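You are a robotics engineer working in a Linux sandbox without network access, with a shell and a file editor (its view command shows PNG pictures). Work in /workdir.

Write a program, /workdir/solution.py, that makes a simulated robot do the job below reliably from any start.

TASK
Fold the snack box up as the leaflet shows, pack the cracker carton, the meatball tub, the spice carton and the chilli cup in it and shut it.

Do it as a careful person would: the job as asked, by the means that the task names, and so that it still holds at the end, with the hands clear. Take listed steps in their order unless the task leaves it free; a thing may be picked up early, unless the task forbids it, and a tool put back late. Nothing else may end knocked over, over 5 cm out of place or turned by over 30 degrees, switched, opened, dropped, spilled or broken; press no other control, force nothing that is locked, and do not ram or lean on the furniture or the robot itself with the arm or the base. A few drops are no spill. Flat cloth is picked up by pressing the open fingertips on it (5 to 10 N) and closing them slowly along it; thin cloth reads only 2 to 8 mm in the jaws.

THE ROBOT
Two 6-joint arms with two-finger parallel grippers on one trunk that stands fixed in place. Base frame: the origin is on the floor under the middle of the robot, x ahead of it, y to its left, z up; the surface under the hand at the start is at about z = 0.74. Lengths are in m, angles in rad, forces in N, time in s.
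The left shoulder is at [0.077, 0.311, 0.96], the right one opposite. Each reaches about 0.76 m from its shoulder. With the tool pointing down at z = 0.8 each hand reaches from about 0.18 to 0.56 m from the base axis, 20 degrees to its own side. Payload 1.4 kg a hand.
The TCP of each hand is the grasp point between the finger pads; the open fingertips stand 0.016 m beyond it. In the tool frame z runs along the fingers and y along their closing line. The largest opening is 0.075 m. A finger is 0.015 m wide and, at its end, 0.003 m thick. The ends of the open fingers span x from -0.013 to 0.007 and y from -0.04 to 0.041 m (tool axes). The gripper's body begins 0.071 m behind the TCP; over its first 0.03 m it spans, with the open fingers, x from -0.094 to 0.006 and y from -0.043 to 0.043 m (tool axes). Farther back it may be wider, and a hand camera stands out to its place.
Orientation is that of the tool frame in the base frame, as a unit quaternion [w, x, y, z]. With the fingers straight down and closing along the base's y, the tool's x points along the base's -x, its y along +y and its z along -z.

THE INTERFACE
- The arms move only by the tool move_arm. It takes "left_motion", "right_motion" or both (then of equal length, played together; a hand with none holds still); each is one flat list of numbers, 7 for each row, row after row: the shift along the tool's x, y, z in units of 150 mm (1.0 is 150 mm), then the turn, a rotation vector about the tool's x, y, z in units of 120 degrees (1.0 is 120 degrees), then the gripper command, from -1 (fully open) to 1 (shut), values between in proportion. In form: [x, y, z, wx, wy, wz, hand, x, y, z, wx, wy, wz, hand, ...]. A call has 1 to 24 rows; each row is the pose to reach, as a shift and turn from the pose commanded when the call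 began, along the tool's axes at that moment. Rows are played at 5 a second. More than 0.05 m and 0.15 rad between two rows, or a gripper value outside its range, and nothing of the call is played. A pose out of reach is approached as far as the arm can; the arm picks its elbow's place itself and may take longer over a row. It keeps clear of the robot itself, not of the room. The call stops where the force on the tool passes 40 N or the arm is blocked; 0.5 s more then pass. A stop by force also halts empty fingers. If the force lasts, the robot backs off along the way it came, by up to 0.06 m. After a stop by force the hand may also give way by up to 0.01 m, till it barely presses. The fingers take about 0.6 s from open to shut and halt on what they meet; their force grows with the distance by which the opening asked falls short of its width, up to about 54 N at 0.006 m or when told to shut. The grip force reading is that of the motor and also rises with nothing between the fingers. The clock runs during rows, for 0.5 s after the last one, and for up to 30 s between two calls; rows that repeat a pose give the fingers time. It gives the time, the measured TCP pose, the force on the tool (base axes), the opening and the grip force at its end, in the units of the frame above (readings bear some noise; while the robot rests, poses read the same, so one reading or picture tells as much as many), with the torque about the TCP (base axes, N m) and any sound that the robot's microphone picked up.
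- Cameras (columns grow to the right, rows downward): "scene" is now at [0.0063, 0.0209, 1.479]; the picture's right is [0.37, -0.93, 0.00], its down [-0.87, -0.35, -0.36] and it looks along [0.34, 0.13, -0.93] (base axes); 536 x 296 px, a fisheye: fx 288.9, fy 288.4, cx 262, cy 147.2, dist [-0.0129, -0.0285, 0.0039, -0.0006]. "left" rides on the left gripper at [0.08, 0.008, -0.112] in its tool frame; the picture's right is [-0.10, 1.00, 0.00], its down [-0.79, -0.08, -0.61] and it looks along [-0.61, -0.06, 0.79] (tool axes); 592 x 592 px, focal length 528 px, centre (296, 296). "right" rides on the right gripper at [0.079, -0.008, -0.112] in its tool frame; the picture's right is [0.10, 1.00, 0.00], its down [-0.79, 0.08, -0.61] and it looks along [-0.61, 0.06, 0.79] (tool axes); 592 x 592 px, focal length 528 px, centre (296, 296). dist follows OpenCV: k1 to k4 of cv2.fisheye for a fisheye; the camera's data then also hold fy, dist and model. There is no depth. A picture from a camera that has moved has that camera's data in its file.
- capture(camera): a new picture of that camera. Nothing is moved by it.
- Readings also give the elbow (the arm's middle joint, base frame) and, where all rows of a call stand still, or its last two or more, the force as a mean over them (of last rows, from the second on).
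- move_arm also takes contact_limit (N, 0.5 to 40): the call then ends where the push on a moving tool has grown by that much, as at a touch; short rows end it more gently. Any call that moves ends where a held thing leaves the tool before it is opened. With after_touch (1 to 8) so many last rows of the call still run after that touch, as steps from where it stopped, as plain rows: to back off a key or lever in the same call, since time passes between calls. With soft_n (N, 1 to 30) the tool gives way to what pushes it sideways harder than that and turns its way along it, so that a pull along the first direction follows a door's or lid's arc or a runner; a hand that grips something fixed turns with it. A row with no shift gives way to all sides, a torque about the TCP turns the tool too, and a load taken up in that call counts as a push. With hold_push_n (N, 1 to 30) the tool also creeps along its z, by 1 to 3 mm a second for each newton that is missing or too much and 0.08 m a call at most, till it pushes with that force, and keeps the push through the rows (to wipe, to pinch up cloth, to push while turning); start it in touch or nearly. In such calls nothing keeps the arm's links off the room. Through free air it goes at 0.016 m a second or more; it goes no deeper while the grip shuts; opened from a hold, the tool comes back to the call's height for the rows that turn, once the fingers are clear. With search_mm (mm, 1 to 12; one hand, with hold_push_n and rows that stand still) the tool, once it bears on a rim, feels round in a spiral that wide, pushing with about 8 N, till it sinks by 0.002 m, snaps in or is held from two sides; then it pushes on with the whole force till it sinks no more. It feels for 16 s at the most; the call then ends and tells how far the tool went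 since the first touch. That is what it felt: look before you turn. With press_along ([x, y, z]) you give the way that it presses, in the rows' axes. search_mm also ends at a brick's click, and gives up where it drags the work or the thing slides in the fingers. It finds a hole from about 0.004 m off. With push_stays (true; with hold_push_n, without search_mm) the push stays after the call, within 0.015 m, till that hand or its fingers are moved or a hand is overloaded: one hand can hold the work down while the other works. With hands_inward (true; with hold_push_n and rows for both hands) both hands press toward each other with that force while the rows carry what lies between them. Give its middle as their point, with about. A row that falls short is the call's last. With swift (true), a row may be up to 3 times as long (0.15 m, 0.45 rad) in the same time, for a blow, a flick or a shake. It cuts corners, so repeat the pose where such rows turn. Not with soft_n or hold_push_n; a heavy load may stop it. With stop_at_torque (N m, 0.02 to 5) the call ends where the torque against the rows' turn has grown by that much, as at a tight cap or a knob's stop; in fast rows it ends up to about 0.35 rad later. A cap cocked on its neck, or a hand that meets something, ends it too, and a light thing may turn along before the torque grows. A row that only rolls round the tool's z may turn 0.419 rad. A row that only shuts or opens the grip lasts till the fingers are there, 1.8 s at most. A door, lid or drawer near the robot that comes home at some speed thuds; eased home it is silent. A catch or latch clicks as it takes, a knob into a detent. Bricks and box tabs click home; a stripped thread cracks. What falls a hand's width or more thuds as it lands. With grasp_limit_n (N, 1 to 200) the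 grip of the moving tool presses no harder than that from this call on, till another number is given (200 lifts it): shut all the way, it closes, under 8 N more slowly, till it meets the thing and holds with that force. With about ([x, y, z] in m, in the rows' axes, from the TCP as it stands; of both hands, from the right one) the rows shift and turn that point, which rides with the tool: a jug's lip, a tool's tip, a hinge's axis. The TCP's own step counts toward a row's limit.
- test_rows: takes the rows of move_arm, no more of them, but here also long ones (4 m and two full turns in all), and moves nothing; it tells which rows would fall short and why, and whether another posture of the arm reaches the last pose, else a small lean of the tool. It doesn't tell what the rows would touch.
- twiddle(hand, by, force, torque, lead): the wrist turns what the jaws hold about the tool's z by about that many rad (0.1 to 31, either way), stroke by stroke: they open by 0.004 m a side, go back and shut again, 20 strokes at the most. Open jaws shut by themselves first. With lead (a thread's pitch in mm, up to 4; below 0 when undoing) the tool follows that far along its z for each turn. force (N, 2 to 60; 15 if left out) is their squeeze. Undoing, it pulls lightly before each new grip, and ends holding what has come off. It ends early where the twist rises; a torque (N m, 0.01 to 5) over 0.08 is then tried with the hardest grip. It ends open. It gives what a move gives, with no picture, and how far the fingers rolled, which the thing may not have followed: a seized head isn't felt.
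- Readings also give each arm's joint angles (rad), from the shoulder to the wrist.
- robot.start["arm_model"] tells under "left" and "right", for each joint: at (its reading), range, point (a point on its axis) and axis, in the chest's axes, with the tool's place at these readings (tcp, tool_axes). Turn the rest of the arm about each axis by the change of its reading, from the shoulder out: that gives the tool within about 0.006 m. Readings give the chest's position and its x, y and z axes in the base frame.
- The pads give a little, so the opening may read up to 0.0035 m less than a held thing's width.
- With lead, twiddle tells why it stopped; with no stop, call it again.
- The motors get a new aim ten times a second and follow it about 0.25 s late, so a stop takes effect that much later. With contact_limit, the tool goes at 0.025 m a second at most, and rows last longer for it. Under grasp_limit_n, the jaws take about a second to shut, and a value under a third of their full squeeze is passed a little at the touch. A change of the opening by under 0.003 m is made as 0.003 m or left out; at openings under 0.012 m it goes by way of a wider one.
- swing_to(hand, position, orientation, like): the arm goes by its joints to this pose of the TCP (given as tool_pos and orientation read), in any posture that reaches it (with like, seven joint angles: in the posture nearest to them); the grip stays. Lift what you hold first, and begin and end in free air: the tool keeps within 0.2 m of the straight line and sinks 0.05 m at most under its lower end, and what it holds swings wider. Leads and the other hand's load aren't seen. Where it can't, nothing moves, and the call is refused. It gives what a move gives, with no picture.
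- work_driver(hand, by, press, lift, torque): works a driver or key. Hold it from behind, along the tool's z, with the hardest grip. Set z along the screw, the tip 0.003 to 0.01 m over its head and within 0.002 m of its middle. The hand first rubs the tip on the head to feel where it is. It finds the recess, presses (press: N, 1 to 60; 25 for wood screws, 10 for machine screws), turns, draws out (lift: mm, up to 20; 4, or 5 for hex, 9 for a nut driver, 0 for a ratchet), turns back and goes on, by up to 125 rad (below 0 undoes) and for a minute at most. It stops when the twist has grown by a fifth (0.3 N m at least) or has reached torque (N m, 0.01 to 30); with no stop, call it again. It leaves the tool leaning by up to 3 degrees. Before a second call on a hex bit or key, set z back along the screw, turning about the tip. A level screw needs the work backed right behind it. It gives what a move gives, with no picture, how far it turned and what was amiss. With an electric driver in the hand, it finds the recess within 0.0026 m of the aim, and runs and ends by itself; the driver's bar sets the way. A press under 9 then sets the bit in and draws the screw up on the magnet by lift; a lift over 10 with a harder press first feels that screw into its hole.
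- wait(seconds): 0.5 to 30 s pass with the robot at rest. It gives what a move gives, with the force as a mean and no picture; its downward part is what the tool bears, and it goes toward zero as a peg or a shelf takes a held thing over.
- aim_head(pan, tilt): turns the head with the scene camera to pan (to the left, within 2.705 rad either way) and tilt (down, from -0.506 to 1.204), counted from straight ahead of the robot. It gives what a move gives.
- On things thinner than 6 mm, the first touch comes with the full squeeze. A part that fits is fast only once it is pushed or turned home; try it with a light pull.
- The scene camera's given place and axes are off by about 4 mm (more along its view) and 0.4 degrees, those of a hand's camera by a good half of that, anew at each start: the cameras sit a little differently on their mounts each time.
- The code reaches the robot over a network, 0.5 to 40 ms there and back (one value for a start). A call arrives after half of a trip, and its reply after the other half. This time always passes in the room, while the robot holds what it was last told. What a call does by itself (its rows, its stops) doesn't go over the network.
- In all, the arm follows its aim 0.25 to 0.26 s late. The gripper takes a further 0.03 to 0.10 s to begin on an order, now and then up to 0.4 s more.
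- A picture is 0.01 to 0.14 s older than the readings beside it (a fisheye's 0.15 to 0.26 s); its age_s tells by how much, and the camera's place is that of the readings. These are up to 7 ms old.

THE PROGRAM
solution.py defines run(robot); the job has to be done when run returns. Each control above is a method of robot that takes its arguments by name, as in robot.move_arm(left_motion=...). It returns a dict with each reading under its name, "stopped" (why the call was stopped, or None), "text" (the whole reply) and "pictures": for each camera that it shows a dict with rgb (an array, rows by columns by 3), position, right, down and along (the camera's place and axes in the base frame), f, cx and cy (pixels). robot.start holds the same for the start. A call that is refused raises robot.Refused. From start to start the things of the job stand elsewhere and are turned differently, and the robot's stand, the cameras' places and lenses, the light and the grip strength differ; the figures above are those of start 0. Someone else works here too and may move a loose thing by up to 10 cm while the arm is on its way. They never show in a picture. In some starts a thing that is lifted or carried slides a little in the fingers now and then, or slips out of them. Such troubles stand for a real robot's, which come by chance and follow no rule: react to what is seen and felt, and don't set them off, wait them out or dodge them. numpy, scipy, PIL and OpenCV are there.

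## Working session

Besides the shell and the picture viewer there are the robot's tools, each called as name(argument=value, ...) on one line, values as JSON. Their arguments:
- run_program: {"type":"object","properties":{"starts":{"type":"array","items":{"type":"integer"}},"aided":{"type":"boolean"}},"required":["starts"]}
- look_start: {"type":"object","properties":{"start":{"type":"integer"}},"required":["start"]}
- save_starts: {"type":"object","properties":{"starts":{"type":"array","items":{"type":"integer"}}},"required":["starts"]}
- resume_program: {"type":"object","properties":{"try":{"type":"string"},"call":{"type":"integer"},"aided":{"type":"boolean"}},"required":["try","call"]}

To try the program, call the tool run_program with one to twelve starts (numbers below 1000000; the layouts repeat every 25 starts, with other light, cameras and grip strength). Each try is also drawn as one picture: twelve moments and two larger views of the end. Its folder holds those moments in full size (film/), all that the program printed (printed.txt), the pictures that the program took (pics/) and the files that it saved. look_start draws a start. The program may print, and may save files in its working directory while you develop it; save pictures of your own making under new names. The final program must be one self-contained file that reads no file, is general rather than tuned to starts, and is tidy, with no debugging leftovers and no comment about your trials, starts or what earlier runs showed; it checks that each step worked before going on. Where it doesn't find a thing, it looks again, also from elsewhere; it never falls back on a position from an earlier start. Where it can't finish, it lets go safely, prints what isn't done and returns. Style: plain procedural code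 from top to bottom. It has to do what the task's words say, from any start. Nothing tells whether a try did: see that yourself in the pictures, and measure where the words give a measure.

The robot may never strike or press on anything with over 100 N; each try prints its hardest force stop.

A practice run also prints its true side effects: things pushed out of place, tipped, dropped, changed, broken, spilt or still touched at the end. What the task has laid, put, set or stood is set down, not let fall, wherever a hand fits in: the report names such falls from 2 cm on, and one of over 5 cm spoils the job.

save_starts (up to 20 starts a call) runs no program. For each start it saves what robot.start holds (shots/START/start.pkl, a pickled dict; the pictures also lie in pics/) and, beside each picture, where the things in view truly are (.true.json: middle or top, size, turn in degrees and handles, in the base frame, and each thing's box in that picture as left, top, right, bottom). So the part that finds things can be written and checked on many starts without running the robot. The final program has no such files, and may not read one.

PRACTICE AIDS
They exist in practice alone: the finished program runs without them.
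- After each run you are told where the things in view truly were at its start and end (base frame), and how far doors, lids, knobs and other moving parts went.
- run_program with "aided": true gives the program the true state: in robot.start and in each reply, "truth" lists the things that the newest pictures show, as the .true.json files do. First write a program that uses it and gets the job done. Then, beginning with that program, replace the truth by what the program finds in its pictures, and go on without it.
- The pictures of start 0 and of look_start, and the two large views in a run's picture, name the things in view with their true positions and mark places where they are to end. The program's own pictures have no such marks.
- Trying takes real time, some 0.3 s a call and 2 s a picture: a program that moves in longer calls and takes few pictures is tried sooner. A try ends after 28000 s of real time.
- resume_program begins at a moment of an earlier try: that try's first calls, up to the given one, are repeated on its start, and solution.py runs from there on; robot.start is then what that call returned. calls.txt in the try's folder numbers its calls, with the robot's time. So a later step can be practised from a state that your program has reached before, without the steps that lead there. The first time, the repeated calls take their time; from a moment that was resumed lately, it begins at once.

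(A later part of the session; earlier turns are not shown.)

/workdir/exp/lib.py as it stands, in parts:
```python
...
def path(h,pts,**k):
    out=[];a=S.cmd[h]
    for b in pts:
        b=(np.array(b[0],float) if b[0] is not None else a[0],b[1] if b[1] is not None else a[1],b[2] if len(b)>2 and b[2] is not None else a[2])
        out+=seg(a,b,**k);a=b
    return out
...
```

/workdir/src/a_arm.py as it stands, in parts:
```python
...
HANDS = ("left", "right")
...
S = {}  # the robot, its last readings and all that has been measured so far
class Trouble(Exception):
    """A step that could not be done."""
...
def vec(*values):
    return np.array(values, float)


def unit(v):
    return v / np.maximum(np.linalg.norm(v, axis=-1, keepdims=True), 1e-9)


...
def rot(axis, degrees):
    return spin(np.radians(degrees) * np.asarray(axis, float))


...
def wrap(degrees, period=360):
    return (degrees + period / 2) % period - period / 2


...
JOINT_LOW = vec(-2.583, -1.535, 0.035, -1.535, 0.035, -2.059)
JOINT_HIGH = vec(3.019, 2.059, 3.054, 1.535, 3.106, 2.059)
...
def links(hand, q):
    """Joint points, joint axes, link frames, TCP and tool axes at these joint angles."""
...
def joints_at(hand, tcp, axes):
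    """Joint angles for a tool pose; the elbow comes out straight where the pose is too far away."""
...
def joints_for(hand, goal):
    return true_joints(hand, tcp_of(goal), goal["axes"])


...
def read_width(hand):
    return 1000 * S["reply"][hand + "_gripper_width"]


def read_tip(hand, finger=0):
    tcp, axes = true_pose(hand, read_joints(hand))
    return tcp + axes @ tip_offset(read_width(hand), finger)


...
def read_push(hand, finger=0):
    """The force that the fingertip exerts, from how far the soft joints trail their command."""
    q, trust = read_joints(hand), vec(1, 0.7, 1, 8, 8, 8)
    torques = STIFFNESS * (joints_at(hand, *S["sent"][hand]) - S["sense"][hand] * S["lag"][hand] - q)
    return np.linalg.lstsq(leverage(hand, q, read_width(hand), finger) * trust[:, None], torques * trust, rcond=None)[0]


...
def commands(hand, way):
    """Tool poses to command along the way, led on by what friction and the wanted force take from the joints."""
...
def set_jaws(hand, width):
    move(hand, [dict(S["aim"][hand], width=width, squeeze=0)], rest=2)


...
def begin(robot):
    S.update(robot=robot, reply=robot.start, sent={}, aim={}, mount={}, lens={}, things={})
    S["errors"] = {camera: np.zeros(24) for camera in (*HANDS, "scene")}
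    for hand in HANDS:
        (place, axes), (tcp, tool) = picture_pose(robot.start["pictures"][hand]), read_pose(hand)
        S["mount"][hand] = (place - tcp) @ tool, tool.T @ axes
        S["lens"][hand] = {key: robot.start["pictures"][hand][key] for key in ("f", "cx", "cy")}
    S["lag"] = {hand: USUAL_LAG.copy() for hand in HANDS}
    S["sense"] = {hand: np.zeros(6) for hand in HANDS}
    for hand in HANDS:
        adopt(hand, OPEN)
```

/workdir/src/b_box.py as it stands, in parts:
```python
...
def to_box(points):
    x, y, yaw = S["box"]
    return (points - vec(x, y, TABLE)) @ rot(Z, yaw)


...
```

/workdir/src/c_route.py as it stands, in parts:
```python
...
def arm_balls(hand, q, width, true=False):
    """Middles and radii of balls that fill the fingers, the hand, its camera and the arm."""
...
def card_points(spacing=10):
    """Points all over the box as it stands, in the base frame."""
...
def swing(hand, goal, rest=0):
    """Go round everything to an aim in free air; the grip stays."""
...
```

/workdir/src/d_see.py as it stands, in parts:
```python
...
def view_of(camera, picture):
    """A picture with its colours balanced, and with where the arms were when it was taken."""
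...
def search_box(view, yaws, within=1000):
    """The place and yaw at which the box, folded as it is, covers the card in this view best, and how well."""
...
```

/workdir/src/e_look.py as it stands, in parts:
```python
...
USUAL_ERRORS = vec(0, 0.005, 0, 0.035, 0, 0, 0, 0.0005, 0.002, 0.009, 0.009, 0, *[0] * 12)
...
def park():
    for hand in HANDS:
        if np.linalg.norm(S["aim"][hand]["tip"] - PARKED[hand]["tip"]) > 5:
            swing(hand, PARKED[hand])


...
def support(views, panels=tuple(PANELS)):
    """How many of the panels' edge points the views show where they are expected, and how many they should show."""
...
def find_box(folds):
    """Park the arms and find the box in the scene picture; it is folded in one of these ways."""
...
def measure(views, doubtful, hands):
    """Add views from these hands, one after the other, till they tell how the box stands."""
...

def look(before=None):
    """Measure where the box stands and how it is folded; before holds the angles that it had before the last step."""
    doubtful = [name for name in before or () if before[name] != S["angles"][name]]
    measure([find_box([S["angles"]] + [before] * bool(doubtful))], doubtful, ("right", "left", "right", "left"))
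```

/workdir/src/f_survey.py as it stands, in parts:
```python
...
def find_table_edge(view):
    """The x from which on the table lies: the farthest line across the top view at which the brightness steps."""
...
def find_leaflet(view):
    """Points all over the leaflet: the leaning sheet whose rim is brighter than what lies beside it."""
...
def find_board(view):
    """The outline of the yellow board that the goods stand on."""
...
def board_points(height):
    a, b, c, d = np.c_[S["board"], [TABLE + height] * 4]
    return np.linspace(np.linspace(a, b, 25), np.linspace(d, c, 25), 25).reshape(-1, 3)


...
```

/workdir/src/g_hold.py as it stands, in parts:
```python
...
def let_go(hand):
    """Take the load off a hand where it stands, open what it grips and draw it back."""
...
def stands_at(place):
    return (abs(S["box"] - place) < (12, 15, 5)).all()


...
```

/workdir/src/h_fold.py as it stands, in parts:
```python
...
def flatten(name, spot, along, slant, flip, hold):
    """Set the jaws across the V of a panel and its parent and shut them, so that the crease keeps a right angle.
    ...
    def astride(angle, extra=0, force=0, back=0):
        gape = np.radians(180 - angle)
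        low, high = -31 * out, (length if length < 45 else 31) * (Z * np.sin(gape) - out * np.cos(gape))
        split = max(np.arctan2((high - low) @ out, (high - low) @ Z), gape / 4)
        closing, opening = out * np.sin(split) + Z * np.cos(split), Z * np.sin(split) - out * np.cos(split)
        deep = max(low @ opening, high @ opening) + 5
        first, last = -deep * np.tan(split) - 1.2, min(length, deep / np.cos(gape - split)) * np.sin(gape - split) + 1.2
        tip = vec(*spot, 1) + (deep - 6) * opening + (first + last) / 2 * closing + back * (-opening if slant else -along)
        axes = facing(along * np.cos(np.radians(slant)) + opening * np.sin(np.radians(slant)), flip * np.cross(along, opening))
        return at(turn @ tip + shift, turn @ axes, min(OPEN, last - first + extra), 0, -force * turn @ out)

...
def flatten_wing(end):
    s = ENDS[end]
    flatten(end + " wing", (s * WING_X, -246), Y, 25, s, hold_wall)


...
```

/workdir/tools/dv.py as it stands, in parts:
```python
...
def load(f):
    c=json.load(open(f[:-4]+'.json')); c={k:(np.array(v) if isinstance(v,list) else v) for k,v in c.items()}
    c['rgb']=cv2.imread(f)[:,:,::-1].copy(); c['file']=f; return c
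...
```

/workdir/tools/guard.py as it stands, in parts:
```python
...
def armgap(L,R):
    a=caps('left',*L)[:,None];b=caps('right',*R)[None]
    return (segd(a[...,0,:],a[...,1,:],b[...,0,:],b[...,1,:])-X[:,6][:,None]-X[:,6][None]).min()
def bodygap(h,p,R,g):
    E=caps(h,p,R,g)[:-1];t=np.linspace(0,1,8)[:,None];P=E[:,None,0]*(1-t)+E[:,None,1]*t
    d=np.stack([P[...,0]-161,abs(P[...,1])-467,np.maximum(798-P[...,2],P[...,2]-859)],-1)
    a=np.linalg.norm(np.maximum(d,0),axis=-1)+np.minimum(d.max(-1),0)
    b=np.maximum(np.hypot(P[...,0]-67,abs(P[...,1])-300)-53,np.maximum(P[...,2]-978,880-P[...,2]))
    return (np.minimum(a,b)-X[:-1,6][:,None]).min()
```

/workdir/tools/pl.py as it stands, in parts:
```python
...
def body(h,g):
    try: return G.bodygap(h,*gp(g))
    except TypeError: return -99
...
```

```bash
cd /workdir && python3 - <<'E'
p='src/h_fold.py'; s=open(p).read()
s=s.replace("+ back * (-opening if slant else -along)","- back * unit(opening + along / 2)")
s=s.replace('flatten(end + " wing", (s * WING_X, -246), Y, 25, s, hold_wall)','flatten(end + " wing", (s * WING_X, -246), Y, 25 * (s < 0), s, hold_wall)')
open(p,'w').write(s)
p='src/e_look.py'; s=open(p).read()
i=s.index('def look(')
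s=s[:i]+'''def look(doubtful=(), before=None):
    """Measure where the box stands and how it is folded; before holds the angles that it had before the last step."""
    view = find_box([S["angles"]] + [before] * bool(doubtful))
    if S["calibrated"]:
        measure([view], doubtful, ("right", "left", "right", "left"))
'''
open(p,'w').write(s)
p='src/a_arm.py'; s=open(p).read()
s=s.replace("lens={}, things={})","lens={}, things={}, calibrated=False, clicks=0)")
open(p,'w').write(s)
E
cat > src/k_job.py <<'E'


# ------------------------------------------------------------------ the job


def station(stage):
    """Where the box is to stand for a stage of the work: in reach, on the table and clear of the board."""
    x = {"near side": max(420, S["edge"] + 160), "near wing": 425, "lid": 400}.get(stage, 368)
    flat = S["angles"]["front wall"] < 45 and stage != "roll"
    return vec(x, min(-235, S["board"][:, 1].min() - 232) if flat else min(-205, S["board"][:, 1].min() - 125), 0)


def attempt(panels, step, *arguments):
    """Do a step that moves the box or these panels, free the hands if it goes wrong, and see what came of it."""
    before = dict(S["angles"])
    try:
        step(*arguments)
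    except Trouble as trouble:
        print("Trying again:", trouble)
        for hand in HANDS:
            let_go(hand)
    look([name for name in CREASES if name in panels or abs(S["angles"][name] - before[name]) > 10], before)


def bring_to(stage):
    for _ in range(6):
        if stands_at(station(stage)):
            return
        upright = any(S["angles"][end + " side"] > 60 for end in ENDS)
        attempt([], carry if upright else slide, station(stage))
    raise Trouble("the box could not be moved to where it can be worked on")


def fold(panel, least, stage, step, *arguments):
    """Repeat a step till the panel stands at the least angle."""
    for _ in range(4):
        if S["angles"][panel] < least:
            bring_to(stage)
            attempt([panel], step, *arguments)
    if S["angles"][panel] < least:
        raise Trouble("the " + panel + " does not stay folded")


def get_ready():
    survey()
    for hand in HANDS:
        S["errors"][hand][:] = USUAL_ERRORS
    bring_to("far side")
    for hand in HANDS:
        calibrate(hand)
        park()
    S["calibrated"] = True


def fold_up():
    for end in ENDS:
        fold(end + " side", 13, end + " side", lift_side, end)
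        fold(end + " side", 74, end + " side", raise_side, end)
    for end in list(ENDS)[::-1]:
        fold(end + " front ear", 68, end + " side", turn_front_ear, end)
    fold("inner wall", 70, "front wall", roll_front_wall)
    for end in ENDS:
        fold(end + " back ear", 60, "back ears", turn_back_ear, end)
        fold(end + " back ear", 84, "back ears", flatten_back_ear, end)
    fold("back wall", 15, "back wall", raise_back_wall)
    fold("lid", 28, "back wall", raise_lid)
    for end in ENDS:
        fold(end + " wing", 42, end + " wing", turn_wing, end)
        fold(end + " wing", 88, end + " wing", flatten_wing, end)
    fold("flap", 45, "lid", turn_flap)


def run(robot):
    begin(robot)
    get_ready()
    fold_up()
E
cat > exp2/dev.py <<'E'
"""dev harness: loads src/*.py into one namespace, logs calls with the truth, saves state after every look"""
import sys,glob,pickle,copy,traceback,time,os
for _f in sorted(glob.glob('/workdir/src/*.py')): exec(compile(open(_f).read(),_f,'exec'),globals())
np.set_printoptions(precision=1,suppress=True,linewidth=200)
D={}
NM={'Sf':'far side','Sn':'near side','Eff':'far front ear','Efn':'near front ear','FW':'front wall','WT':'wall top','IW':'inner wall','Ebf':'far back ear','Ebn':'near back ear','BW':'back wall','L':'lid','Wf':'far wing','Wn':'near wing','LF':'flap'}
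AB={v:k for k,v in NM.items()}
SH={'right side':'Sn','left side':'Sf','right front ear':'Efn','left front ear':'Eff','right back ear':'Ebn','left back ear':'Ebf','front wall':'FW','wall top':'WT','inner wall':'IW','back wall':'BW','lid':'L','lid flap':'LF','right lid wing':'Wn','left lid wing':'Wf'}
def true_angles(T=None): T=T or D['truth']; return {NM[v]:T['snack box '+k]['now'] for k,v in SH.items() if 'snack box '+k in T}
def true_box(T=None): b=(T or D['truth'])['snack box']; return vec(b['centre'][0]*1000,b['centre'][1]*1000,wrap(b['yaw']-180))
def where():
    return '>'.join(f'{f.name}:{f.lineno}' for f in traceback.extract_stack() if '/src/' in f.filename and f.name not in('move','play','run','attempt','fold','fold_up','call','get_ready'))
def state(T=None):
    T=T or D['truth']
    if 'snack box' not in T: return ''
    A=true_angles(T); return ' '.join(f'{k}={A[v]:.0f}' for k,v in NM.items() if abs(A.get(v,0))>0.6)+' box %.0f %.0f y%.0f'%tuple(true_box(T))+' z%.0f t%s'%(T['snack box']['centre'][2]*1000-741,T['snack box']['tilt'])
_call=call
def call(name,**a):
    r=_call(name,**a); D['n']+=1
    for t in r.get('truth',[]): D['truth'][t['name']]=t
    e={k:v for k,v in r.items() if k not in('pictures','arm_model','truth','text')}; e.update(n=D['n'],name=name,truth=dict(D['truth']),where=where())
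    if name=='move_arm':
        try: e['hands']={h:(to_box(read_tip(h)),to_box(read_tip(h,1)),to_box(read_tip(h,-1)),read_width(h),r[h+'_grasp_force']) for h in HANDS}; e['moved']=[h for h in HANDS if h+'_motion' in a]
        except KeyError: pass
    if name=='capture': D['last']=r['pictures'][a['camera']]
    D['log'].append(e)
    if name in('move_arm','swing_to','wait'):
        for l in r['text'].split('\n'):
            if l and not l.startswith(('left_','right_','chest','head','time_s','left joints','right joints','truth','stops so far')): print('  >>',D['n'],e['where'],l[:150])
    return r
_play=play
def play(ways,*a,**k):
    _play(ways,*a,**k)
    if D['log']: D['log'][-1]['push']={h:(read_push(h,S['aim'][h]['finger'])@rot(Z,S['box'][2]),to_box(S['aim'][h]['tip']),S['aim'][h]['finger']) for h in HANDS}
def plain(): return copy.deepcopy({k:v for k,v in S.items() if k not in('robot','reply')})
def mark(tag=''):
    D['marks'][D['n']]=(plain(),{k:v for k,v in S['reply'].items() if k not in('pictures','text','truth')},dict(D['truth']),D['fold'])
def pack_view(v): return dict(camera=v['camera'],picture=dict(v['lens'],rgb=cv2.imencode('.png',v['lens']['rgb'])[1]),clear=np.packbits(v['clear']))
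_fit=fit_box
def fit_box(views,doubtful):
    s=plain(); ok=_fit(views,doubtful)
    if not os.environ.get('DRY'): pickle.dump((s,[pack_view(v) for v in views],doubtful,dict(D['truth'])),open('fit%03d.pkl'%D['n'],'wb'))
    if not ok: print('  fit not borne out',len(views),support(views),[(AB[n],support(views,[n])) for n in doubtful])
    return ok
_look=look
def look(doubtful=(),before=None):
    t=time.time()
    try: _look(doubtful,before)
    except Trouble as e:
        if not D['truth'] or not D['cheat']: raise
        print('  LOOK FAILED',e)
    if D['truth']:
        A=true_angles(); err={AB[n]:round(S['angles'][n]-A[n]) for n in A if abs(S['angles'][n]-A[n])>3}
        off=S['box']-true_box()-(S.get('gauge',0))
        print(D['n'],'t=%.0f'%S['reply']['time_s'],state(),'| off',off,err or '','%.0fs'%(time.time()-t))
        if D['cheat'] and S['calibrated']:
            S['angles'].update({n:A[n] for n in A if abs(S['angles'][n]-A[n])>6})
            if (abs(off)>[8,8,3]).any(): print('  CHEAT pose'); S['box']=true_box()+S.get('gauge',0)
    else: print(D['n'],'t=%.0f'%S['reply']['time_s'],' '.join(f"{k}={S['angles'][v]:.0f}" for k,v in NM.items() if abs(S['angles'][v])>2),'box',S['box'])
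    mark()
_cal=calibrate
def calibrate(h):
    t=time.time(); v=_cal(h); e=S['errors'][h]
    if D['truth']: S['gauge']=S['box']-true_box()
    print(D['n'],'cal',h,len(v),support(v),'joints',np.degrees(e[:6]),'base',e[12:15],'lag',np.degrees(S['lag'][h]).round(2),'nudge %.2f'%np.std([x['nudge'][:3] for x in v]),'%.0fs'%(time.time()-t))
_survey=survey
def survey():
    _survey(); L=S['things']['leaflet']; print(D['n'],'survey edge',S['edge'],'board low %.0f'%S['board'][:,1].min(),'leaflet',L[0,:2],L[-41,:2],'box',S['box'],state()); mark()
_attempt=attempt
def attempt(panels,step,*a):
    print('#',D['n'],step.__name__,*a); return _attempt(panels,step,*a)
_fold=fold
def fold(panel,*a):
    D['fold']+=1
    if D['stop'] and D['stop']==a[2].__name__: raise Trouble('dev stop')
    if D['fold']>=D['first']: _fold(panel,*a)
def go(robot,at=None,cheat=True,stop=None,body=None):
    if not os.environ.get('DRY'): sys.stdout=open('log.txt','w',buffering=1)
    D.update(n=0,log=[],truth={},marks={},fold=0,first=0,cheat=cheat,stop=stop); t=time.time(); g=globals()
    for x in robot.start.get('truth',[]): D['truth'][x['name']]=x
    if at:
        D['marks']={k:v for k,v in pickle.load(open(glob.glob(f'/workdir/runs/{at[0]}*')[0]+'/marks.pkl','rb')).items() if k<=at[1]}
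        s,r,D['truth'],D['first']=copy.deepcopy(D['marks'][at[1]]); D['n']=at[1]
        g['begin']=lambda robot:(S.update(s),S.update(robot=robot,reply=robot.start if 'left_tool_pos' in robot.start else r))
        if s['calibrated']: g['get_ready']=lambda:None
    try:
        if body: begin(robot); body()
        else: run(robot)
    except Exception as e: print('FAIL',e,'' if isinstance(e,Trouble) else traceback.format_exc()[-900:])
    finally:
        print('END',D['n'],'t=%.0f'%S['reply']['time_s'],'real %.0fs'%(time.time()-t),state())
        pickle.dump(D['marks'],open('marks.pkl','wb')); pickle.dump(D['log'],open('log.pkl','wb'))
E
cat > tools/dry2.py <<'E'
"""kinematic dry run of the src program over the saved layouts, with the guard model"""
import sys,os,json; os.environ['DRY']='1'
sys.path[:0]=['/workdir/tools','/workdir/exp2']
import dev,guard as G,kin
from dev import *
g=vars(dev); os.makedirs('/workdir/tmp/dry',exist_ok=True); os.chdir('/workdir/tmp/dry')
W={}
def warn(kind,val):
    k=(where().split('>',1)[-1] if where().startswith('bring') else where(),kind); W[k]=min(W.get(k,1e9),val)
def quat(R): q=Rotation.from_matrix(R).as_quat(); return [q[3],*q[:3]]
def settle(h,goal):
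    tcp,ax=links(h,joints_for(h,goal))[3:]; S['reply'].update({h+'_tool_pos':tcp/1000,h+'_orientation':quat(ax),h+'_gripper_width':goal['width']/1000,h+'_grasp_force':0})
def play(ways,*a,**k):
    P={h:commands(h,w) for h,w in ways.items()}; tree=KDTree(np.vstack(list(S['things'].values()))) if S['things'] else None; free='swing' in where()
    for i in range(len(next(iter(ways.values())))):
        for h in ways: S['sent'][h],S['aim'][h]=P[h][i],ways[h][i]
        c={h:(S['sent'][h][0]/1000,S['sent'][h][1],max(0,S['aim'][h]['width']-S['aim'][h]['squeeze'])/1000) for h in HANDS}
        for h in ways:
            q=joints_at(h,*S['sent'][h]); m=min((q-JOINT_LOW).min(),(JOINT_HIGH-q).min(),(q[2]-0.3)/2)
            if m<0.03: warn(h+' limit j%d'%(1+np.argmin(np.minimum(q-JOINT_LOW,JOINT_HIGH-q)-[0,0,.27,0,0,0])),np.degrees(m)); continue
            try:
                b=G.bodygap(h,*c[h])
                if b<12: warn(h+' body',b)
            except TypeError: warn(h+' ik',0)
            if tree and not free:
                m,r=arm_balls(h,joints_for(h,ways[h][i]),ways[h][i]['width'],true=True); d=(tree.query(m)[0]-r).min()
                if d<5: warn(h+' things',d)
        try:
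            a_=G.armgap(c['left'],c['right'])
            if a_<12: warn('arms',a_)
        except TypeError: pass
    for h in ways: settle(h,ways[h][-1])
class R:
    class Refused(Exception): pass
    def __init__(s,st): s.start=st
    def __getattr__(s,a): return lambda **k:{}
def arrive(h,goal):
    set_jaws(h,goal['width']); swing(h,goal)
def look(*a): park()
def survey():
    n=CUR[0]; f=f'/workdir/tmp/lay{n}.pkl'; S['angles']=dict.fromkeys(CREASES,0.); S['box']=vec(400,-200,0)
    if not os.path.exists(f):
        v=view_of('scene',S['robot'].start['pictures']['scene']); pickle.dump((search_box(v,range(-180,180,3))[0],find_table_edge(v),find_board(v),find_leaflet(v)),open(f,'wb'))
    S['box'],S['edge'],S['board'],L=pickle.load(open(f,'rb')); S['things']={'leaflet':L,'board':board_points(35)}; park()
    if n in(2,14,17,21): del S['things']['leaflet']
CUR=[0]
def attempt(panels,step,*a):
    try: step(*a)
    except Trouble as e: warn(step.__name__+' TROUBLE '+str(e),0); raise
    park()
    if step is slide:
        P=card_points(); warn('slid to %s'%S['box'].round(),0) if not stands_at(a[0]) else 0
_wb=ways_with_box
def ways_with_box(hands,place):
    first=S['box']; t=KDTree(np.vstack([board_points(5)]+[S['things'].get('leaflet',board_points(5))]))
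    for S['box'] in np.linspace(first,place,12)[1:]:
        d=t.query(card_points(30))[0].min()
        if d<15: warn('card to things',d)
    S['box']=first; return _wb(hands,place)
g.update(play=play,arrive=arrive,look=look,survey=survey,calibrate=lambda h:None,attempt=attempt,ways_with_box=ways_with_box,read_push=lambda *a:np.zeros(3))
if len(sys.argv)>2: exec(open(sys.argv[2]).read())
A={}
for n in eval(sys.argv[1]):
    CUR[0]=n; W.clear(); S.clear(); st=pickle.load(open(f'/workdir/shots/{n}/start.pkl','rb')); st['text']=''
    D.update(n=0,log=[],truth={},marks={},fold=0,first=0,cheat=False,stop=os.environ.get('STOP'))
    try: run(R(st))
    except Trouble as e:
        if 'dev stop' not in str(e): print(n,'FAIL',e,state())
    for k,v in W.items(): A.setdefault(k,[]).append(f'{n}:{v:.0f}')
for k,v in A.items(): print(k[0][-70:],'|',k[1],'|',' '.join(v))
E
time python3 tools/dry2.py "[4]" 2>&1 | tail -40 | cut -c1-200
```

```text
Traceback (most recent call last):
  File "/workdir/tools/dry2.py", line 66, in <module>
    try: run(R(st))
         ~~~^^^^^^^
  File "/workdir/src/k_job.py", line 74, in run
    begin(robot)
    ~~~~~^^^^^^^
  File "/workdir/src/a_arm.py", line 352, in begin
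    adopt(hand, OPEN)
    ~~~~~^^^^^^^^^^^^
  File "/workdir/src/a_arm.py", line 205, in adopt
    call("swing_to", hand=hand, position=S["reply"][hand + "_tool_pos"], orientation=S["reply"][hand + "_orientation"])
    ~~~~^^^^^^^^^^^^^^^^^^^^^^^^^^^^^^^^^^^^^^^^^^^^^^^^^^^^^^^^^^^^^^^^^^^^^^^^^^^^^^^^^^^^^^^^^^^^^^^^^^^^^^^^^^^^^^^
  File "/workdir/exp2/dev.py", line 28, in call
    for l in r['text'].split('\n'):
             ~^^^^^^^^
KeyError: 'text'
real	0m1.262s
user	0m0.720s
sys	0m0.151s
```

```bash
cd /workdir && sed -i "s/def __getattr__(s,a): return lambda \*\*k:{}/def __getattr__(s,a): return lambda **k:{'text':''}/" tools/dry2.py && time python3 tools/dry2.py "[4]" 2>&1 | tail -40 | cut -c1-200
```

```text
slide:86>press:24 | left things | 4:-5
slide:91 | card to things | 4:15
slide:91>work:311 | left things | 4:-4
raise_side:59>swing:100 | right limit j4 | 4:-15
raise_side:61 | right limit j4 | 4:-9
raise_side:62 | right limit j4 | 4:-1
carry:119 | card to things | 4:1
roll_front_wall:147>raise_front_wall:137 | left things | 4:-3
flatten_back_ear:190>flatten:111>swing:100 | right body | 4:-2
flatten_back_ear:190>flatten:111>swing:100 | right limit j3 | 4:-3
flatten_back_ear:190>flatten:111>swing:100 | right limit j6 | 4:-8
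flatten_back_ear:190>flatten:113 | right limit j6 | 4:-23
flatten_back_ear:190>flatten:114 | right limit j6 | 4:-23
flatten_back_ear:190>flatten:115 | right limit j6 | 4:-19
flatten_back_ear:190>flatten:117 | right limit j6 | 4:-14
flatten_back_ear:190>flatten:117 | right limit j3 | 4:-3
park:13>swing:100 | right body | 4:-7
raise_back_wall:195>take:103>swing:100 | right limit j4 | 4:-1
turn_wing:226>crease:81>swing:100 | right limit j4 | 4:-16
turn_wing:226>crease:83>close_on:108 | right limit j4 | 4:-7
turn_wing:226>crease:83>close_on:109 | right limit j4 | 4:2
turn_wing:226>crease:84 | right limit j4 | 4:2
turn_wing:226>crease:84 | right limit j6 | 4:-10
flatten_wing:231>flatten:111>swing:100 | right limit j4 | 4:-3
flatten_wing:231>flatten:117 | right limit j4 | 4:-5
park:13>swing:100 | right limit j4 | 4:-3
carry:118>take:103>swing:100 | right limit j4 | 4:1
real	0m26.235s
user	0m24.541s
sys	0m0.785s
```

```bash
cd /workdir && for r in 056 066 067; do echo "== $r"; grep -v ">>" runs/${r}_start4/log.txt | cut -c1-150 | tail -32; done
```

```text
== 056
89 hold l tip [43.  58.   1.6] F [  0.4  -1.1 -11.7] w 0.0 33.3 | Sf=75 Efn=1 Eff=-1 Ebf=-1? Wf=1? box 418 -235 0 y0 t0
91 down r tip [-147.1 -103.9   -0.2] F [ 0.1 -0.1 -2.4] w 65.8 0.0 | Sf=75 Efn=1? Eff=-1 Ebf=-1? Wf=1? box 418 -235 0 y0 t0
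95 in r tip [-145.4 -102.3    0.3] F [ 1.1  0.2 -5. ] w 65.5 0.1 | Sf=75 Efn=1? Eff=-1 Ebf=-1? Wf=1? box 418 -235 0 y0 t0
96 shut r tip [ -89.  -105.1    1.7] F [-1.2 -0.2 -9.2] w 51.7 5.7 | Sn=1 Sf=75 Efn=1? Eff=-1 Ebf=-1? Wf=1? box 418 -235 0 y0 t0
97 hook r tip [ -95.7 -105.8   -1.1] F [-0.2 -0.2 -8.9] w 42.6 19.5 | Sf=75 Efn=1? Eff=-1 Ebf=-1? Wf=1? box 418 -235 1 y0 t0
98 6 r tip [ -95.7 -104.4   -1.1] F [-0.6 -0.6 -9.1] w 42.6 19.5 | Sn=5 Sf=75 Efn=1? Eff=-1 Ebf=-1? Wf=1? box 418 -235 0 y0 t0
99 12 r tip [ -95.7 -104.2   -0.5] F [-0.4 -0.8 -5.1] w 42.4 19.0 | Sn=11 Sf=75 Efn=1? Eff=-1 Ebf=-1? Wf=1? box 418 -235 1 y0 t0
100 25 r tip [ -95.1 -104.4    0.8] F [-0.  -0.6 -0.2] w 42.4 19.2 | Sn=24 Sf=75 Efn=1? Eff=-1 Ebn=-1 Ebf=-1? Wf=1? box 418 -235 1 y0 t0
101 40 r tip [ -94.7 -104.     2.5] F [ 0.1 -0.8 -0.8] w 42.4 18.8 | Sn=39 Sf=75 Efn=1? Eff=-1 Ebn=-2 Ebf=-1? BW=-2 L=1 Wf=1? box 418 -235 1 y0 t0
102 50 r tip [ -94.4 -104.2    3.5] F [-0.2 -0.6 -1.7] w 42.4 19.4 | Sn=49 Sf=75 Efn=1? Eff=-1 Ebn=-3 Ebf=-1? FW=1 BW=-2 L=2 Wf=1? box 418 -235 1 y0 t
103 light r tip [ -94.3 -103.9    4. ] F [-0.  -0.4  0.3] w 42.4 18.9 | Sn=49 Sf=75 Efn=1? Eff=-1 Ebn=-3 Ebf=-1? FW=1 BW=-2 L=2 Wf=1? box 418 -235 1 y
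rest Sn=23 Sf=75 Efn=1 Eff=-1 Ebf=-1? FW=1 BW=1 L=2? Wf=1? box 420 -235 0 y1 t0
MARK 104 hooked t=132
107 edge r tip [-131.9  -29.9    6.8] F [ 4.4 -0.2  0.9] w 60.4 2.6 | Sn=22 Sf=75 Efn=1 Eff=-1 Ebf=-1 FW=1 L=2? Wf=1? box 421 -235 0 y2 t0
113 miss 4.3 r tip [-107.6  -32.7   30.5] F [3.5 0.6 2.2] w 60.4 2.4 | Sn=58 Sf=75 Efn=1 Eff=-1 Ebf=-1 FW=1 L=2? Wf=1? box 428 -237 0 y2 t0
122 miss 4.1 r tip [-58.4 -28.6  25.9] F [ 1.7  0.9 -4.5] w 60.1 0.3 | Sn=136 Sf=75 Efn=-3 Eff=-1 Ebn=-3 Ebf=-1 L=2? Wf=1? box 428 -238 0 y2 t0
rest Sn=75 Sf=75 Efn=-1 Eff=-1 Ebn=-1 Ebf=-1 L=2? Wf=1? box 428 -238 0 y2 t0
MARK 127 near up t=155
MARK 127 end t=155
== 066
103 light r tip [ -94.7 -103.     4. ] F [ 0.1 -0.4  0.6] w 42.4 18.9 | Sn=46 Sf=75 Efn=1 Eff=-1 Ebn=-2 Ebf=-1? FW=1 BW=-3 Wf=1? box 418 -235 1 y0 t1
rest Sn=21 Sf=75 Efn=1 Eff=-1 Ebn=1 Ebf=-1? WT=1 Wf=1? box 418 -234 1 y0 t0
MARK 104 hooked t=136
106 set r tip [-133.4  -55.9    2. ] F [-1.5 -0.4  3.6] w 26.8 0.2 | Sn=21 Sf=75 Efn=1 Eff=-1 Ebn=1 Ebf=-1? WT=1 Wf=1? box 418 -234 1 y0 t0
107 33 r tip [-122.2  -54.4   16.9] F [  3.9   1.6 -10.1] w 11.2 5.6 | Sn=38 Sf=75 Efn=1 Eff=-1 Ebn=1 Ebf=-1? WT=1 Wf=1? box 419 -233 1 y1 t0
109 50 r tip [-108.4  -54.1   29.9] F [ 0.  0. -0.] w 5.0 7.1 | Sn=56 Sf=75 Efn=1 Eff=-1 Ebn=1 Ebf=-1? WT=1 Wf=1? box 422 -233 1 y1 t1
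110 68 r tip [-105.6  -53.7   31. ] F [-2.  -1.1  2.2] w 2.2 43.6 | Sn=67 Sf=75 Efn=1 Eff=-1 Ebn=1 Ebf=-1? WT=1 Wf=1? box 419 -234 1 y0 t0
111 shut r tip [-105.2  -54.5   31.9] F [ 0.  -0.1 -1.9] w 2.2 43.2 | Sn=67 Sf=75 Efn=1 Eff=-1 Ebn=1 Ebf=-1? WT=1 Wf=1? box 418 -234 1 y0 t0
112 top r tip [-70.7 -54.2  27.6] F [ 0.1 -0.3 -1.2] w 2.2 42.4 | Sn=127 Sf=75 Eff=-1 Ebn=1 Ebf=-1? WT=1 Wf=1? box 420 -235 1 y0 t0
113 open r tip [-56.8 -55.7  19.6] F [ 3.4  0.1 -7.4] w 22.9 3.2 | Sn=136 Sf=75 Efn=-2 Eff=-1 Ebn=-2 Ebf=-1 WT=1 Wf=1? box 429 -236 0 y0 t0
114 upright r tip [-49.7 -56.9  21.1] F [ 3.2 -0.2 -6.7] w 26.2 2.0 | Sn=138 Sf=75 Efn=-4 Eff=-1 Ebn=-4 Ebf=-1 WT=1 Wf=1? box 438 -237 0 y-2 t0
115 press r tip [-49.3 -57.2  19.4] F [  4.5   0.2 -13.6] w 26.4 2.8 | Sn=140 Sf=75 Efn=-6 Eff=-1 Ebn=-7 Ebf=-1 WT=1 Wf=1? box 438 -237 0 y-2 t0
116 back r tip [-96.3 -54.2  34. ] F [-0.3 -0.4  1.7] w 36.0 0.0 | Sn=78 Sf=75 Efn=-1 Eff=-1 Ebn=-1 Ebf=-1? WT=1 Wf=1? box 439 -237 1 y-2 t0
rest Sn=78 Sf=75 Efn=-1 Eff=-1 Ebn=-1 Ebf=-1? WT=1 Wf=1? box 439 -237 1 y-2 t0
MARK 120 near up t=166
125 held r tip [-92.9  -2.8  20.8] F [-0.   0.6  0.7] w 19.2 0.1 | Sn=78 Sf=75 Efn=-1 Eff=-1 Ebn=-1? Ebf=-1 WT=1 Wf=1? box 439 -237 1 y-2 t0
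127 moved r tip [-91.9  -0.6  22.5] F [ 0.1 -0.1 -0.5] w 2.5 17.3 | Sn=90 Sf=75 Efn=-1 Eff=-1 Ebn=-1? Ebf=-1 WT=1 Wf=1? box 372 -235 1 y0 t0
Sn=78 Sf=75 Efn=-1 Eff=-1 Ebn=-1 Ebf=-1 WT=1 Wf=1? box 372 -235 1 y0 t0
MARK 129 carried t=183
136 set r tip [101.5 -53.8  33.5] F [-0.  -0.3  0.4] w 9.2 0.1 | Sn=78 Sf=75 Efn=-1 Eff=-1 Ebn=-1? Ebf=-1 WT=1 Wf=1 box 372 -235 1 y0 t0
137 75 r tip [100.3 -56.2  33.2] F [ 0.  -0.  -1.2] w 1.9 51.8 | Sn=78 Sf=75 Efn=-1 Eff=-1 Ebn=-1? Ebf=-1 WT=1 Wf=1 box 372 -235 1 y0 t0
138 75 r tip [100.2 -54.6  33.2] F [ 0.1 -0.1 -1. ] w 1.9 51.8 | Sn=78 Sf=75 Efn=-1 Eff=-1 Ebn=-1? Ebf=-1 WT=1 Wf=1 box 372 -235 1 y0 t0
139 75 r tip [100.4 -55.6  33.3] F [ 0.1  0.1 -1.7] w 1.9 51.9 | Sn=78 Sf=75 Efn=-1 Eff=-1 Ebn=-1? Ebf=-1 WT=1 Wf=1 box 372 -235 1 y0 t0
140 shut r tip [100.9 -54.3  33.7] F [ 0.  -0.  -1.9] w 1.9 51.8 | Sn=78 Sf=75 Efn=-1 Eff=-1 Ebn=-1? Ebf=-1 WT=1 Wf=1 box 372 -235 1 y0 t0
141 top r tip [ 69.1 -55.7  27.1] F [ 1.6  0.7 -4.1] w 1.9 52.3 | Sn=78 Sf=132 Efn=-1 Eff=-18 Ebn=-1 Ebf=-1 WT=1 Wf=1 box 372 -235 0 y0 t0
143 open r tip [ 82.  -56.5  43.8] F [ 0.  -0.1 -0.2] w 22.1 0.1 | Sn=78 Sf=87 Efn=-1 Eff=-5 Ebn=-1? Ebf=-1 WT=1 Wf=1 box 350 -234 1 y-2 t0
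144 upright r tip [ 19.4 -55.3   3.5] F [-1.7  0.8 -7.5] w 25.3 0.0 | Sn=78? Sf=94 Efn=-1 Eff=-8 Ebn=-1 Ebf=-1 WT=1 Wf=1 box 316 -216 0 y-15 t0
145 press r tip [ 12.  -55.3   0.6] F [-2.1  0.6 -9.9] w 25.3 1.0 | Sn=78? Sf=90 Efn=-1 Eff=-8 Ebn=-1 Ebf=-1 WT=1 Wf=1 box 310 -214 0 y-16 t0
146 back r tip [ 92.1 -56.1  33.9] F [0.3 0.2 0.2] w 34.7 0.4 | Sn=78 Sf=70 Efn=-1 Eff=-7 Ebn=-1? Ebf=-1 WT=1 Wf=1 box 334 -230 1 y-6 t0
rest Sn=78 Sf=69 Efn=-1 Eff=-6 Ebn=-1? Ebf=-1 WT=1 Wf=1 box 335 -230 1 y-6 t0
MARK 150 far up t=226
MARK 150 end t=226
== 067
106 set r tip [-132.9  -55.2    2. ] F [-2.2 -0.9  4.9] w 26.8 0.0 | Sn=21 Sf=75 Efn=1 Eff=-1 Ebn=1 Ebf=-1? WT=1 Wf=1? box 418 -234 1 y0 t0
107 33 r tip [-122.4  -54.7   16.3] F [ 3.4  1.3 -9. ] w 10.9 17.9 | Sn=39 Sf=75 Efn=1 Eff=-1 Ebn=1 Ebf=-1? WT=1 Wf=1? box 418 -234 0 y1 t0
112 50 r tip [-111.2  -55.5   26. ] F [-3.6 -1.1  3.4] w 5.6 10.3 | Sn=55 Sf=75 Efn=1 Eff=-1 Ebn=1 Ebf=-1? WT=1 Wf=1? box 421 -233 1 y1 t0
113 68 r tip [-103.3  -55.4   30.9] F [-3.3 -1.   4.6] w 2.4 36.9 | Sn=67 Sf=75 Efn=1 Eff=-1 Ebn=1 Ebf=-1? WT=1 Wf=1? box 420 -234 1 y1 t0
114 shut r tip [-103.8  -55.4   31.4] F [-2.6 -0.8  2.4] w 2.2 37.1 | Sn=66 Sf=75 Efn=1 Eff=-1 Ebn=1 Ebf=-1? WT=1 BW=-1 Wf=1? box 420 -234 1 y1 t0
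115 top r tip [-70.7 -54.9  26.7] F [ 0.3 -0.2 -0.7] w 2.2 36.9 | Sn=127 Sf=75 Efn=1 Eff=-1 Ebn=1 Ebf=-1? WT=1 Wf=1? box 420 -234 0 y1 t0
116 open r tip [-64.1 -54.3  20.9] F [ 4.5 -0.1 -7.5] w 23.1 3.9 | Sn=137 Sf=75 Efn=-2 Eff=-1 Ebn=-2 Ebf=-1 WT=1 Wf=1? box 420 -234 0 y1 t0
117 upright r tip [-64.  -56.   21.9] F [ 4.5 -0.4 -6.7] w 26.6 3.3 | Sn=138 Sf=75 Efn=-5 Eff=-1 Ebn=-6 Ebf=-1 WT=1 Wf=1? box 420 -234 0 y1 t0
118 press r tip [-62.9 -56.3  19.9] F [  5.3   0.1 -14.5] w 26.6 2.6 | Sn=141 Sf=75 Efn=-9 Eff=-1 Ebn=-9 Ebf=-1 WT=1 Wf=1? box 420 -234 0 y1 t0
119 back r tip [-96.6 -54.6  34.5] F [ 0.1 -0.1 -0.2] w 34.7 0.5 | Sn=82 Sf=75 Efn=-1 Eff=-1 Ebn=-1 Ebf=-1? WT=1 Wf=1? box 420 -234 1 y1 t0
rest Sn=79 Sf=75 Efn=-1 Eff=-1 Ebn=-1 Ebf=-1? WT=1 Wf=1? box 420 -234 1 y1 t0
MARK 123 near up t=168
128 held r tip [-92.4   0.4  21.3] F [ 0.1 -0.1  0.4] w 18.9 0.0 | Sn=79 Sf=75 Efn=-1 Eff=-1? Ebn=-1 Ebf=-1 WT=1 Wf=1? box 420 -234 1 y1 t0
130 moved r tip [-92.4   0.3  22.1] F [-0.6  0.1  0.2] w 2.5 17.6 | Sn=90 Sf=75 Efn=-1 Eff=-1? Ebn=-1 Ebf=-1 WT=1 Wf=1? box 372 -234 1 y0 t0
Sn=79 Sf=75 Efn=-1 Eff=-1 Ebn=-1 Ebf=-1 WT=1 Wf=1? box 372 -234 1 y0 t0
MARK 132 carried t=184
138 set r tip [101.4 -53.3  33.6] F [ 0.  -0.3  0.4] w 10.0 0.2 | Sn=79 Sf=75 Efn=-1 Eff=-1 Ebn=-1? Ebf=-1 WT=1 Wf=1 box 372 -234 1 y0 t0
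139 shut r tip [100.8 -55.9  33.3] F [ 0.1  0.1 -2.4] w 1.9 51.9 | Sn=79 Sf=75 Efn=-1 Eff=-1 Ebn=-1? Ebf=-1 WT=1 Wf=1 box 372 -234 1 y0 t0
140 top r tip [ 68.7 -55.3  27.3] F [ 1.6  0.5 -3.6] w 1.9 51.9 | Sn=79 Sf=132 Efn=-1 Eff=-16 Ebn=-1 Ebf=-1 WT=1 Wf=1 box 372 -234 0 y0 t0
141 open r tip [ 61.3 -53.9  19.3] F [-4.4 -0.1 -7.8] w 22.8 3.8 | Sn=79 Sf=137 Efn=-1 Eff=-20 Ebn=-1 Ebf=-3 WT=1 Wf=1? box 371 -233 0 y-1 t0
142 upright r tip [ 59.6 -53.4  20.1] F [-4.5 -0.2 -9. ] w 26.4 3.6 | Sn=79 Sf=139 Efn=-1 Eff=-21 Ebn=-1 Ebf=-6 WT=1 Wf=1? box 370 -233 0 y-1 t0
143 press r tip [ 56.4 -53.4  17.6] F [ -4.4  -0.2 -12.9] w 26.2 3.5 | Sn=79 Sf=141 Efn=-1 Eff=-23 Ebn=-1 Ebf=-10 WT=1 Wf=1? box 370 -233 0 y-1 t0
144 back r tip [ 95.4 -54.7  34.3] F [0.1 0.1 0. ] w 36.0 0.0 | Sn=79 Sf=83 Efn=-1 Eff=-8 Ebn=-1? Ebf=-1 WT=1 Wf=1 box 370 -233 1 y-1 t0
rest Sn=79 Sf=82 Efn=-1 Eff=-8 Ebn=-1? Ebf=-1 WT=1 Wf=1 box 370 -233 1 y-1 t0
MARK 148 far up t=222
MARK 148 end t=222
```

```bash
cd /workdir && for r in 079 080; do echo "== $r"; grep -A8 "^def run" runs/${r}_start4/solution.py | cut -c1-200; cat runs/${r}_start4/log.txt | cut -c1-170 | head -9; done; grep -A12 "^def sandwich" runs/076_start4/solution.py | grep "c=vec" | cut -c1-150
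```

```text
== 079
def run(robot):
    start(robot,('078',374))
    try:
        wall_hold(to=(vec(380,-200,740),-18)); truth('scene'); mark('held')
        wing_turn(1,0,1,108); mark('far turned'); wing_flat(1,0,1); mark('far flat')
        wing_turn(-1,-15,1,130); mark('near turned'); wing_flat(-1,25,-1); mark('near flat')
    except Exception as e: print('FAIL',e)
    finally: finish()
380 hold l tip [ 0.6 76.9 23.8] F [ 0.8  0.2 -8. ] w 9.0 24.7 | Sn=89 Sf=88 Efn=90? Eff=90? Ebn=90 Ebf=81 FW=90 WT=77 IW=102? BW=26? L=42 LF=13 Wf=1 box 379 -201 0 y-18 t
MARK 381 held t=555
385 pinch r tip [ 114.7 -171.   130.7] F [ 0.3  0.3 -0.4] w 2.1 51.3 | Sn=89 Sf=88 Efn=90? Eff=90? Ebn=90 Ebf=81 FW=90? WT=77 IW=102? BW=26 L=42 LF=13 Wf=1 box 379 -201 0
386 37 r tip [ 110.5 -156.   136.5] F [-0.1  0.   0.3] w 2.1 50.7 | Sn=89 Sf=88 Efn=90? Eff=90? Ebn=90 Ebf=81 FW=90? WT=77 IW=102? BW=25 L=43 LF=13 Wf=35 box 379 -201 0 y
387 72 r tip [  96.4 -145.7  140.5] F [-0.1  0.   0.1] w 2.1 51.4 | Sn=89 Sf=88 Efn=90? Eff=90? Ebn=90 Ebf=81 FW=90? WT=77 IW=102? BW=25 L=43 LF=13 Wf=71 box 379 -201 0 y
388 108 r tip [  78.4 -145.8  141. ] F [-0.1  0.   0.2] w 2.1 51.0 | Sn=89 Sf=88 Efn=90? Eff=90? Ebn=90 Ebf=81 FW=90? WT=77 IW=102? BW=26 L=42 LF=13 Wf=107 box 379 -201 0
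389 back r tip [ 103.3 -150.2  139.5] F [ 0.1  0.3 -0. ] w 2.1 50.7 | Sn=89 Sf=88 Efn=90? Eff=90? Ebn=90 Ebf=81 FW=90? WT=77 IW=102? BW=27 L=42 LF=13 Wf=53 box 379 -201 1
rest Sn=89 Sf=88 Efn=90? Eff=90 Ebn=90 Ebf=81 FW=90 WT=77 IW=103 BW=27 L=42 LF=13 Wf=53 box 379 -201 1 y-19 t0
MARK 392 far turned t=572
== 080
def run(robot):
    start(robot,('079',392)); S['leaflet']=600
    try:
        wing_flat(1,0,1); mark('far flat'); swing(h,PARK[h]); wall_move((vec(410,-190,740),-5))
        wing_turn(-1,-10,1,140); mark('near turned'); wing_flat(-1,25,-1); mark('near flat')
    except Exception as e: print('FAIL',e); raise
    finally: finish()
  route right 2 room 24 37 0.0s
395 in r tip [  84.  -156.5  134. ] F [-0.7 -0.3  0.7] w 74.8 0.1 | Sn=89 Sf=88 Efn=90? Eff=90? Ebn=90 Ebf=82 FW=90? WT=77 IW=103? BW=27 L=43 LF=13 Wf=54 box 379 -201 0 y
397 72.9 r tip [  72.4 -152.1  137. ] F [-1.9  0.1 -0.3] w 65.3 0.4 | Sn=89 Sf=88 Efn=90? Eff=90? Ebn=90 Ebf=82 FW=90? WT=77 IW=103? BW=29 L=42 LF=13 Wf=82 box 378 -201 1
398 100 r tip [  67.7 -149.7  136.8] F [-3.  -0.7  0.7] w 52.2 0.6 | Sn=89 Sf=88 Efn=90? Eff=90? Ebn=90 Ebf=82 FW=90? WT=77 IW=103? BW=29 L=43 LF=13 Wf=100 box 376 -201 0
399 125 r tip [  69.  -153.5  136.1] F [-2.8 -0.3  0.6] w 37.6 0.6 | Sn=89 Sf=88 Efn=90? Eff=90? Ebn=90 Ebf=81 FW=90? WT=77 IW=103? BW=27 L=44 LF=13 Wf=110 box 374 -201 0
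400 150 r tip [  62.4 -161.9  133.6] F [-3.1  0.4  0.1] w 22.6 1.7 | Sn=89 Sf=88 Efn=90? Eff=90? Ebn=90 Ebf=81 FW=90? WT=77 IW=103? BW=26 L=44 LF=13 Wf=130 box 373 -200 0
  >> 401 stopped in row 4 (right hand): the held thing left the tool; the commanded pose is now the measured one
405 174 r tip [  58.1 -170.3  130.2] F [-3.   0.6  0.2] w 7.2 4.5 | Sn=89 Sf=88 Efn=90? Eff=90? Ebn=90 Ebf=81 FW=90? WT=77 IW=103? BW=26 L=43 LF=9 Wf=168 box 372 -200 1 y
406 flat r tip [  58.  -170.6  129.8] F [-2.4  0.7  0.2] w 5.3 7.5 | Sn=89 Sf=88 Efn=90? Eff=90? Ebn=90 Ebf=81 FW=90? WT=77 IW=103? BW=26 L=44 LF=9 Wf=172 box 372 -200 0 
        half=np.radians(180-a)/2; b=vec(-s*np.sin(half),-t*np.cos(half),0); c=vec(s*np.cos(half),-t*np.sin(half),0)
```

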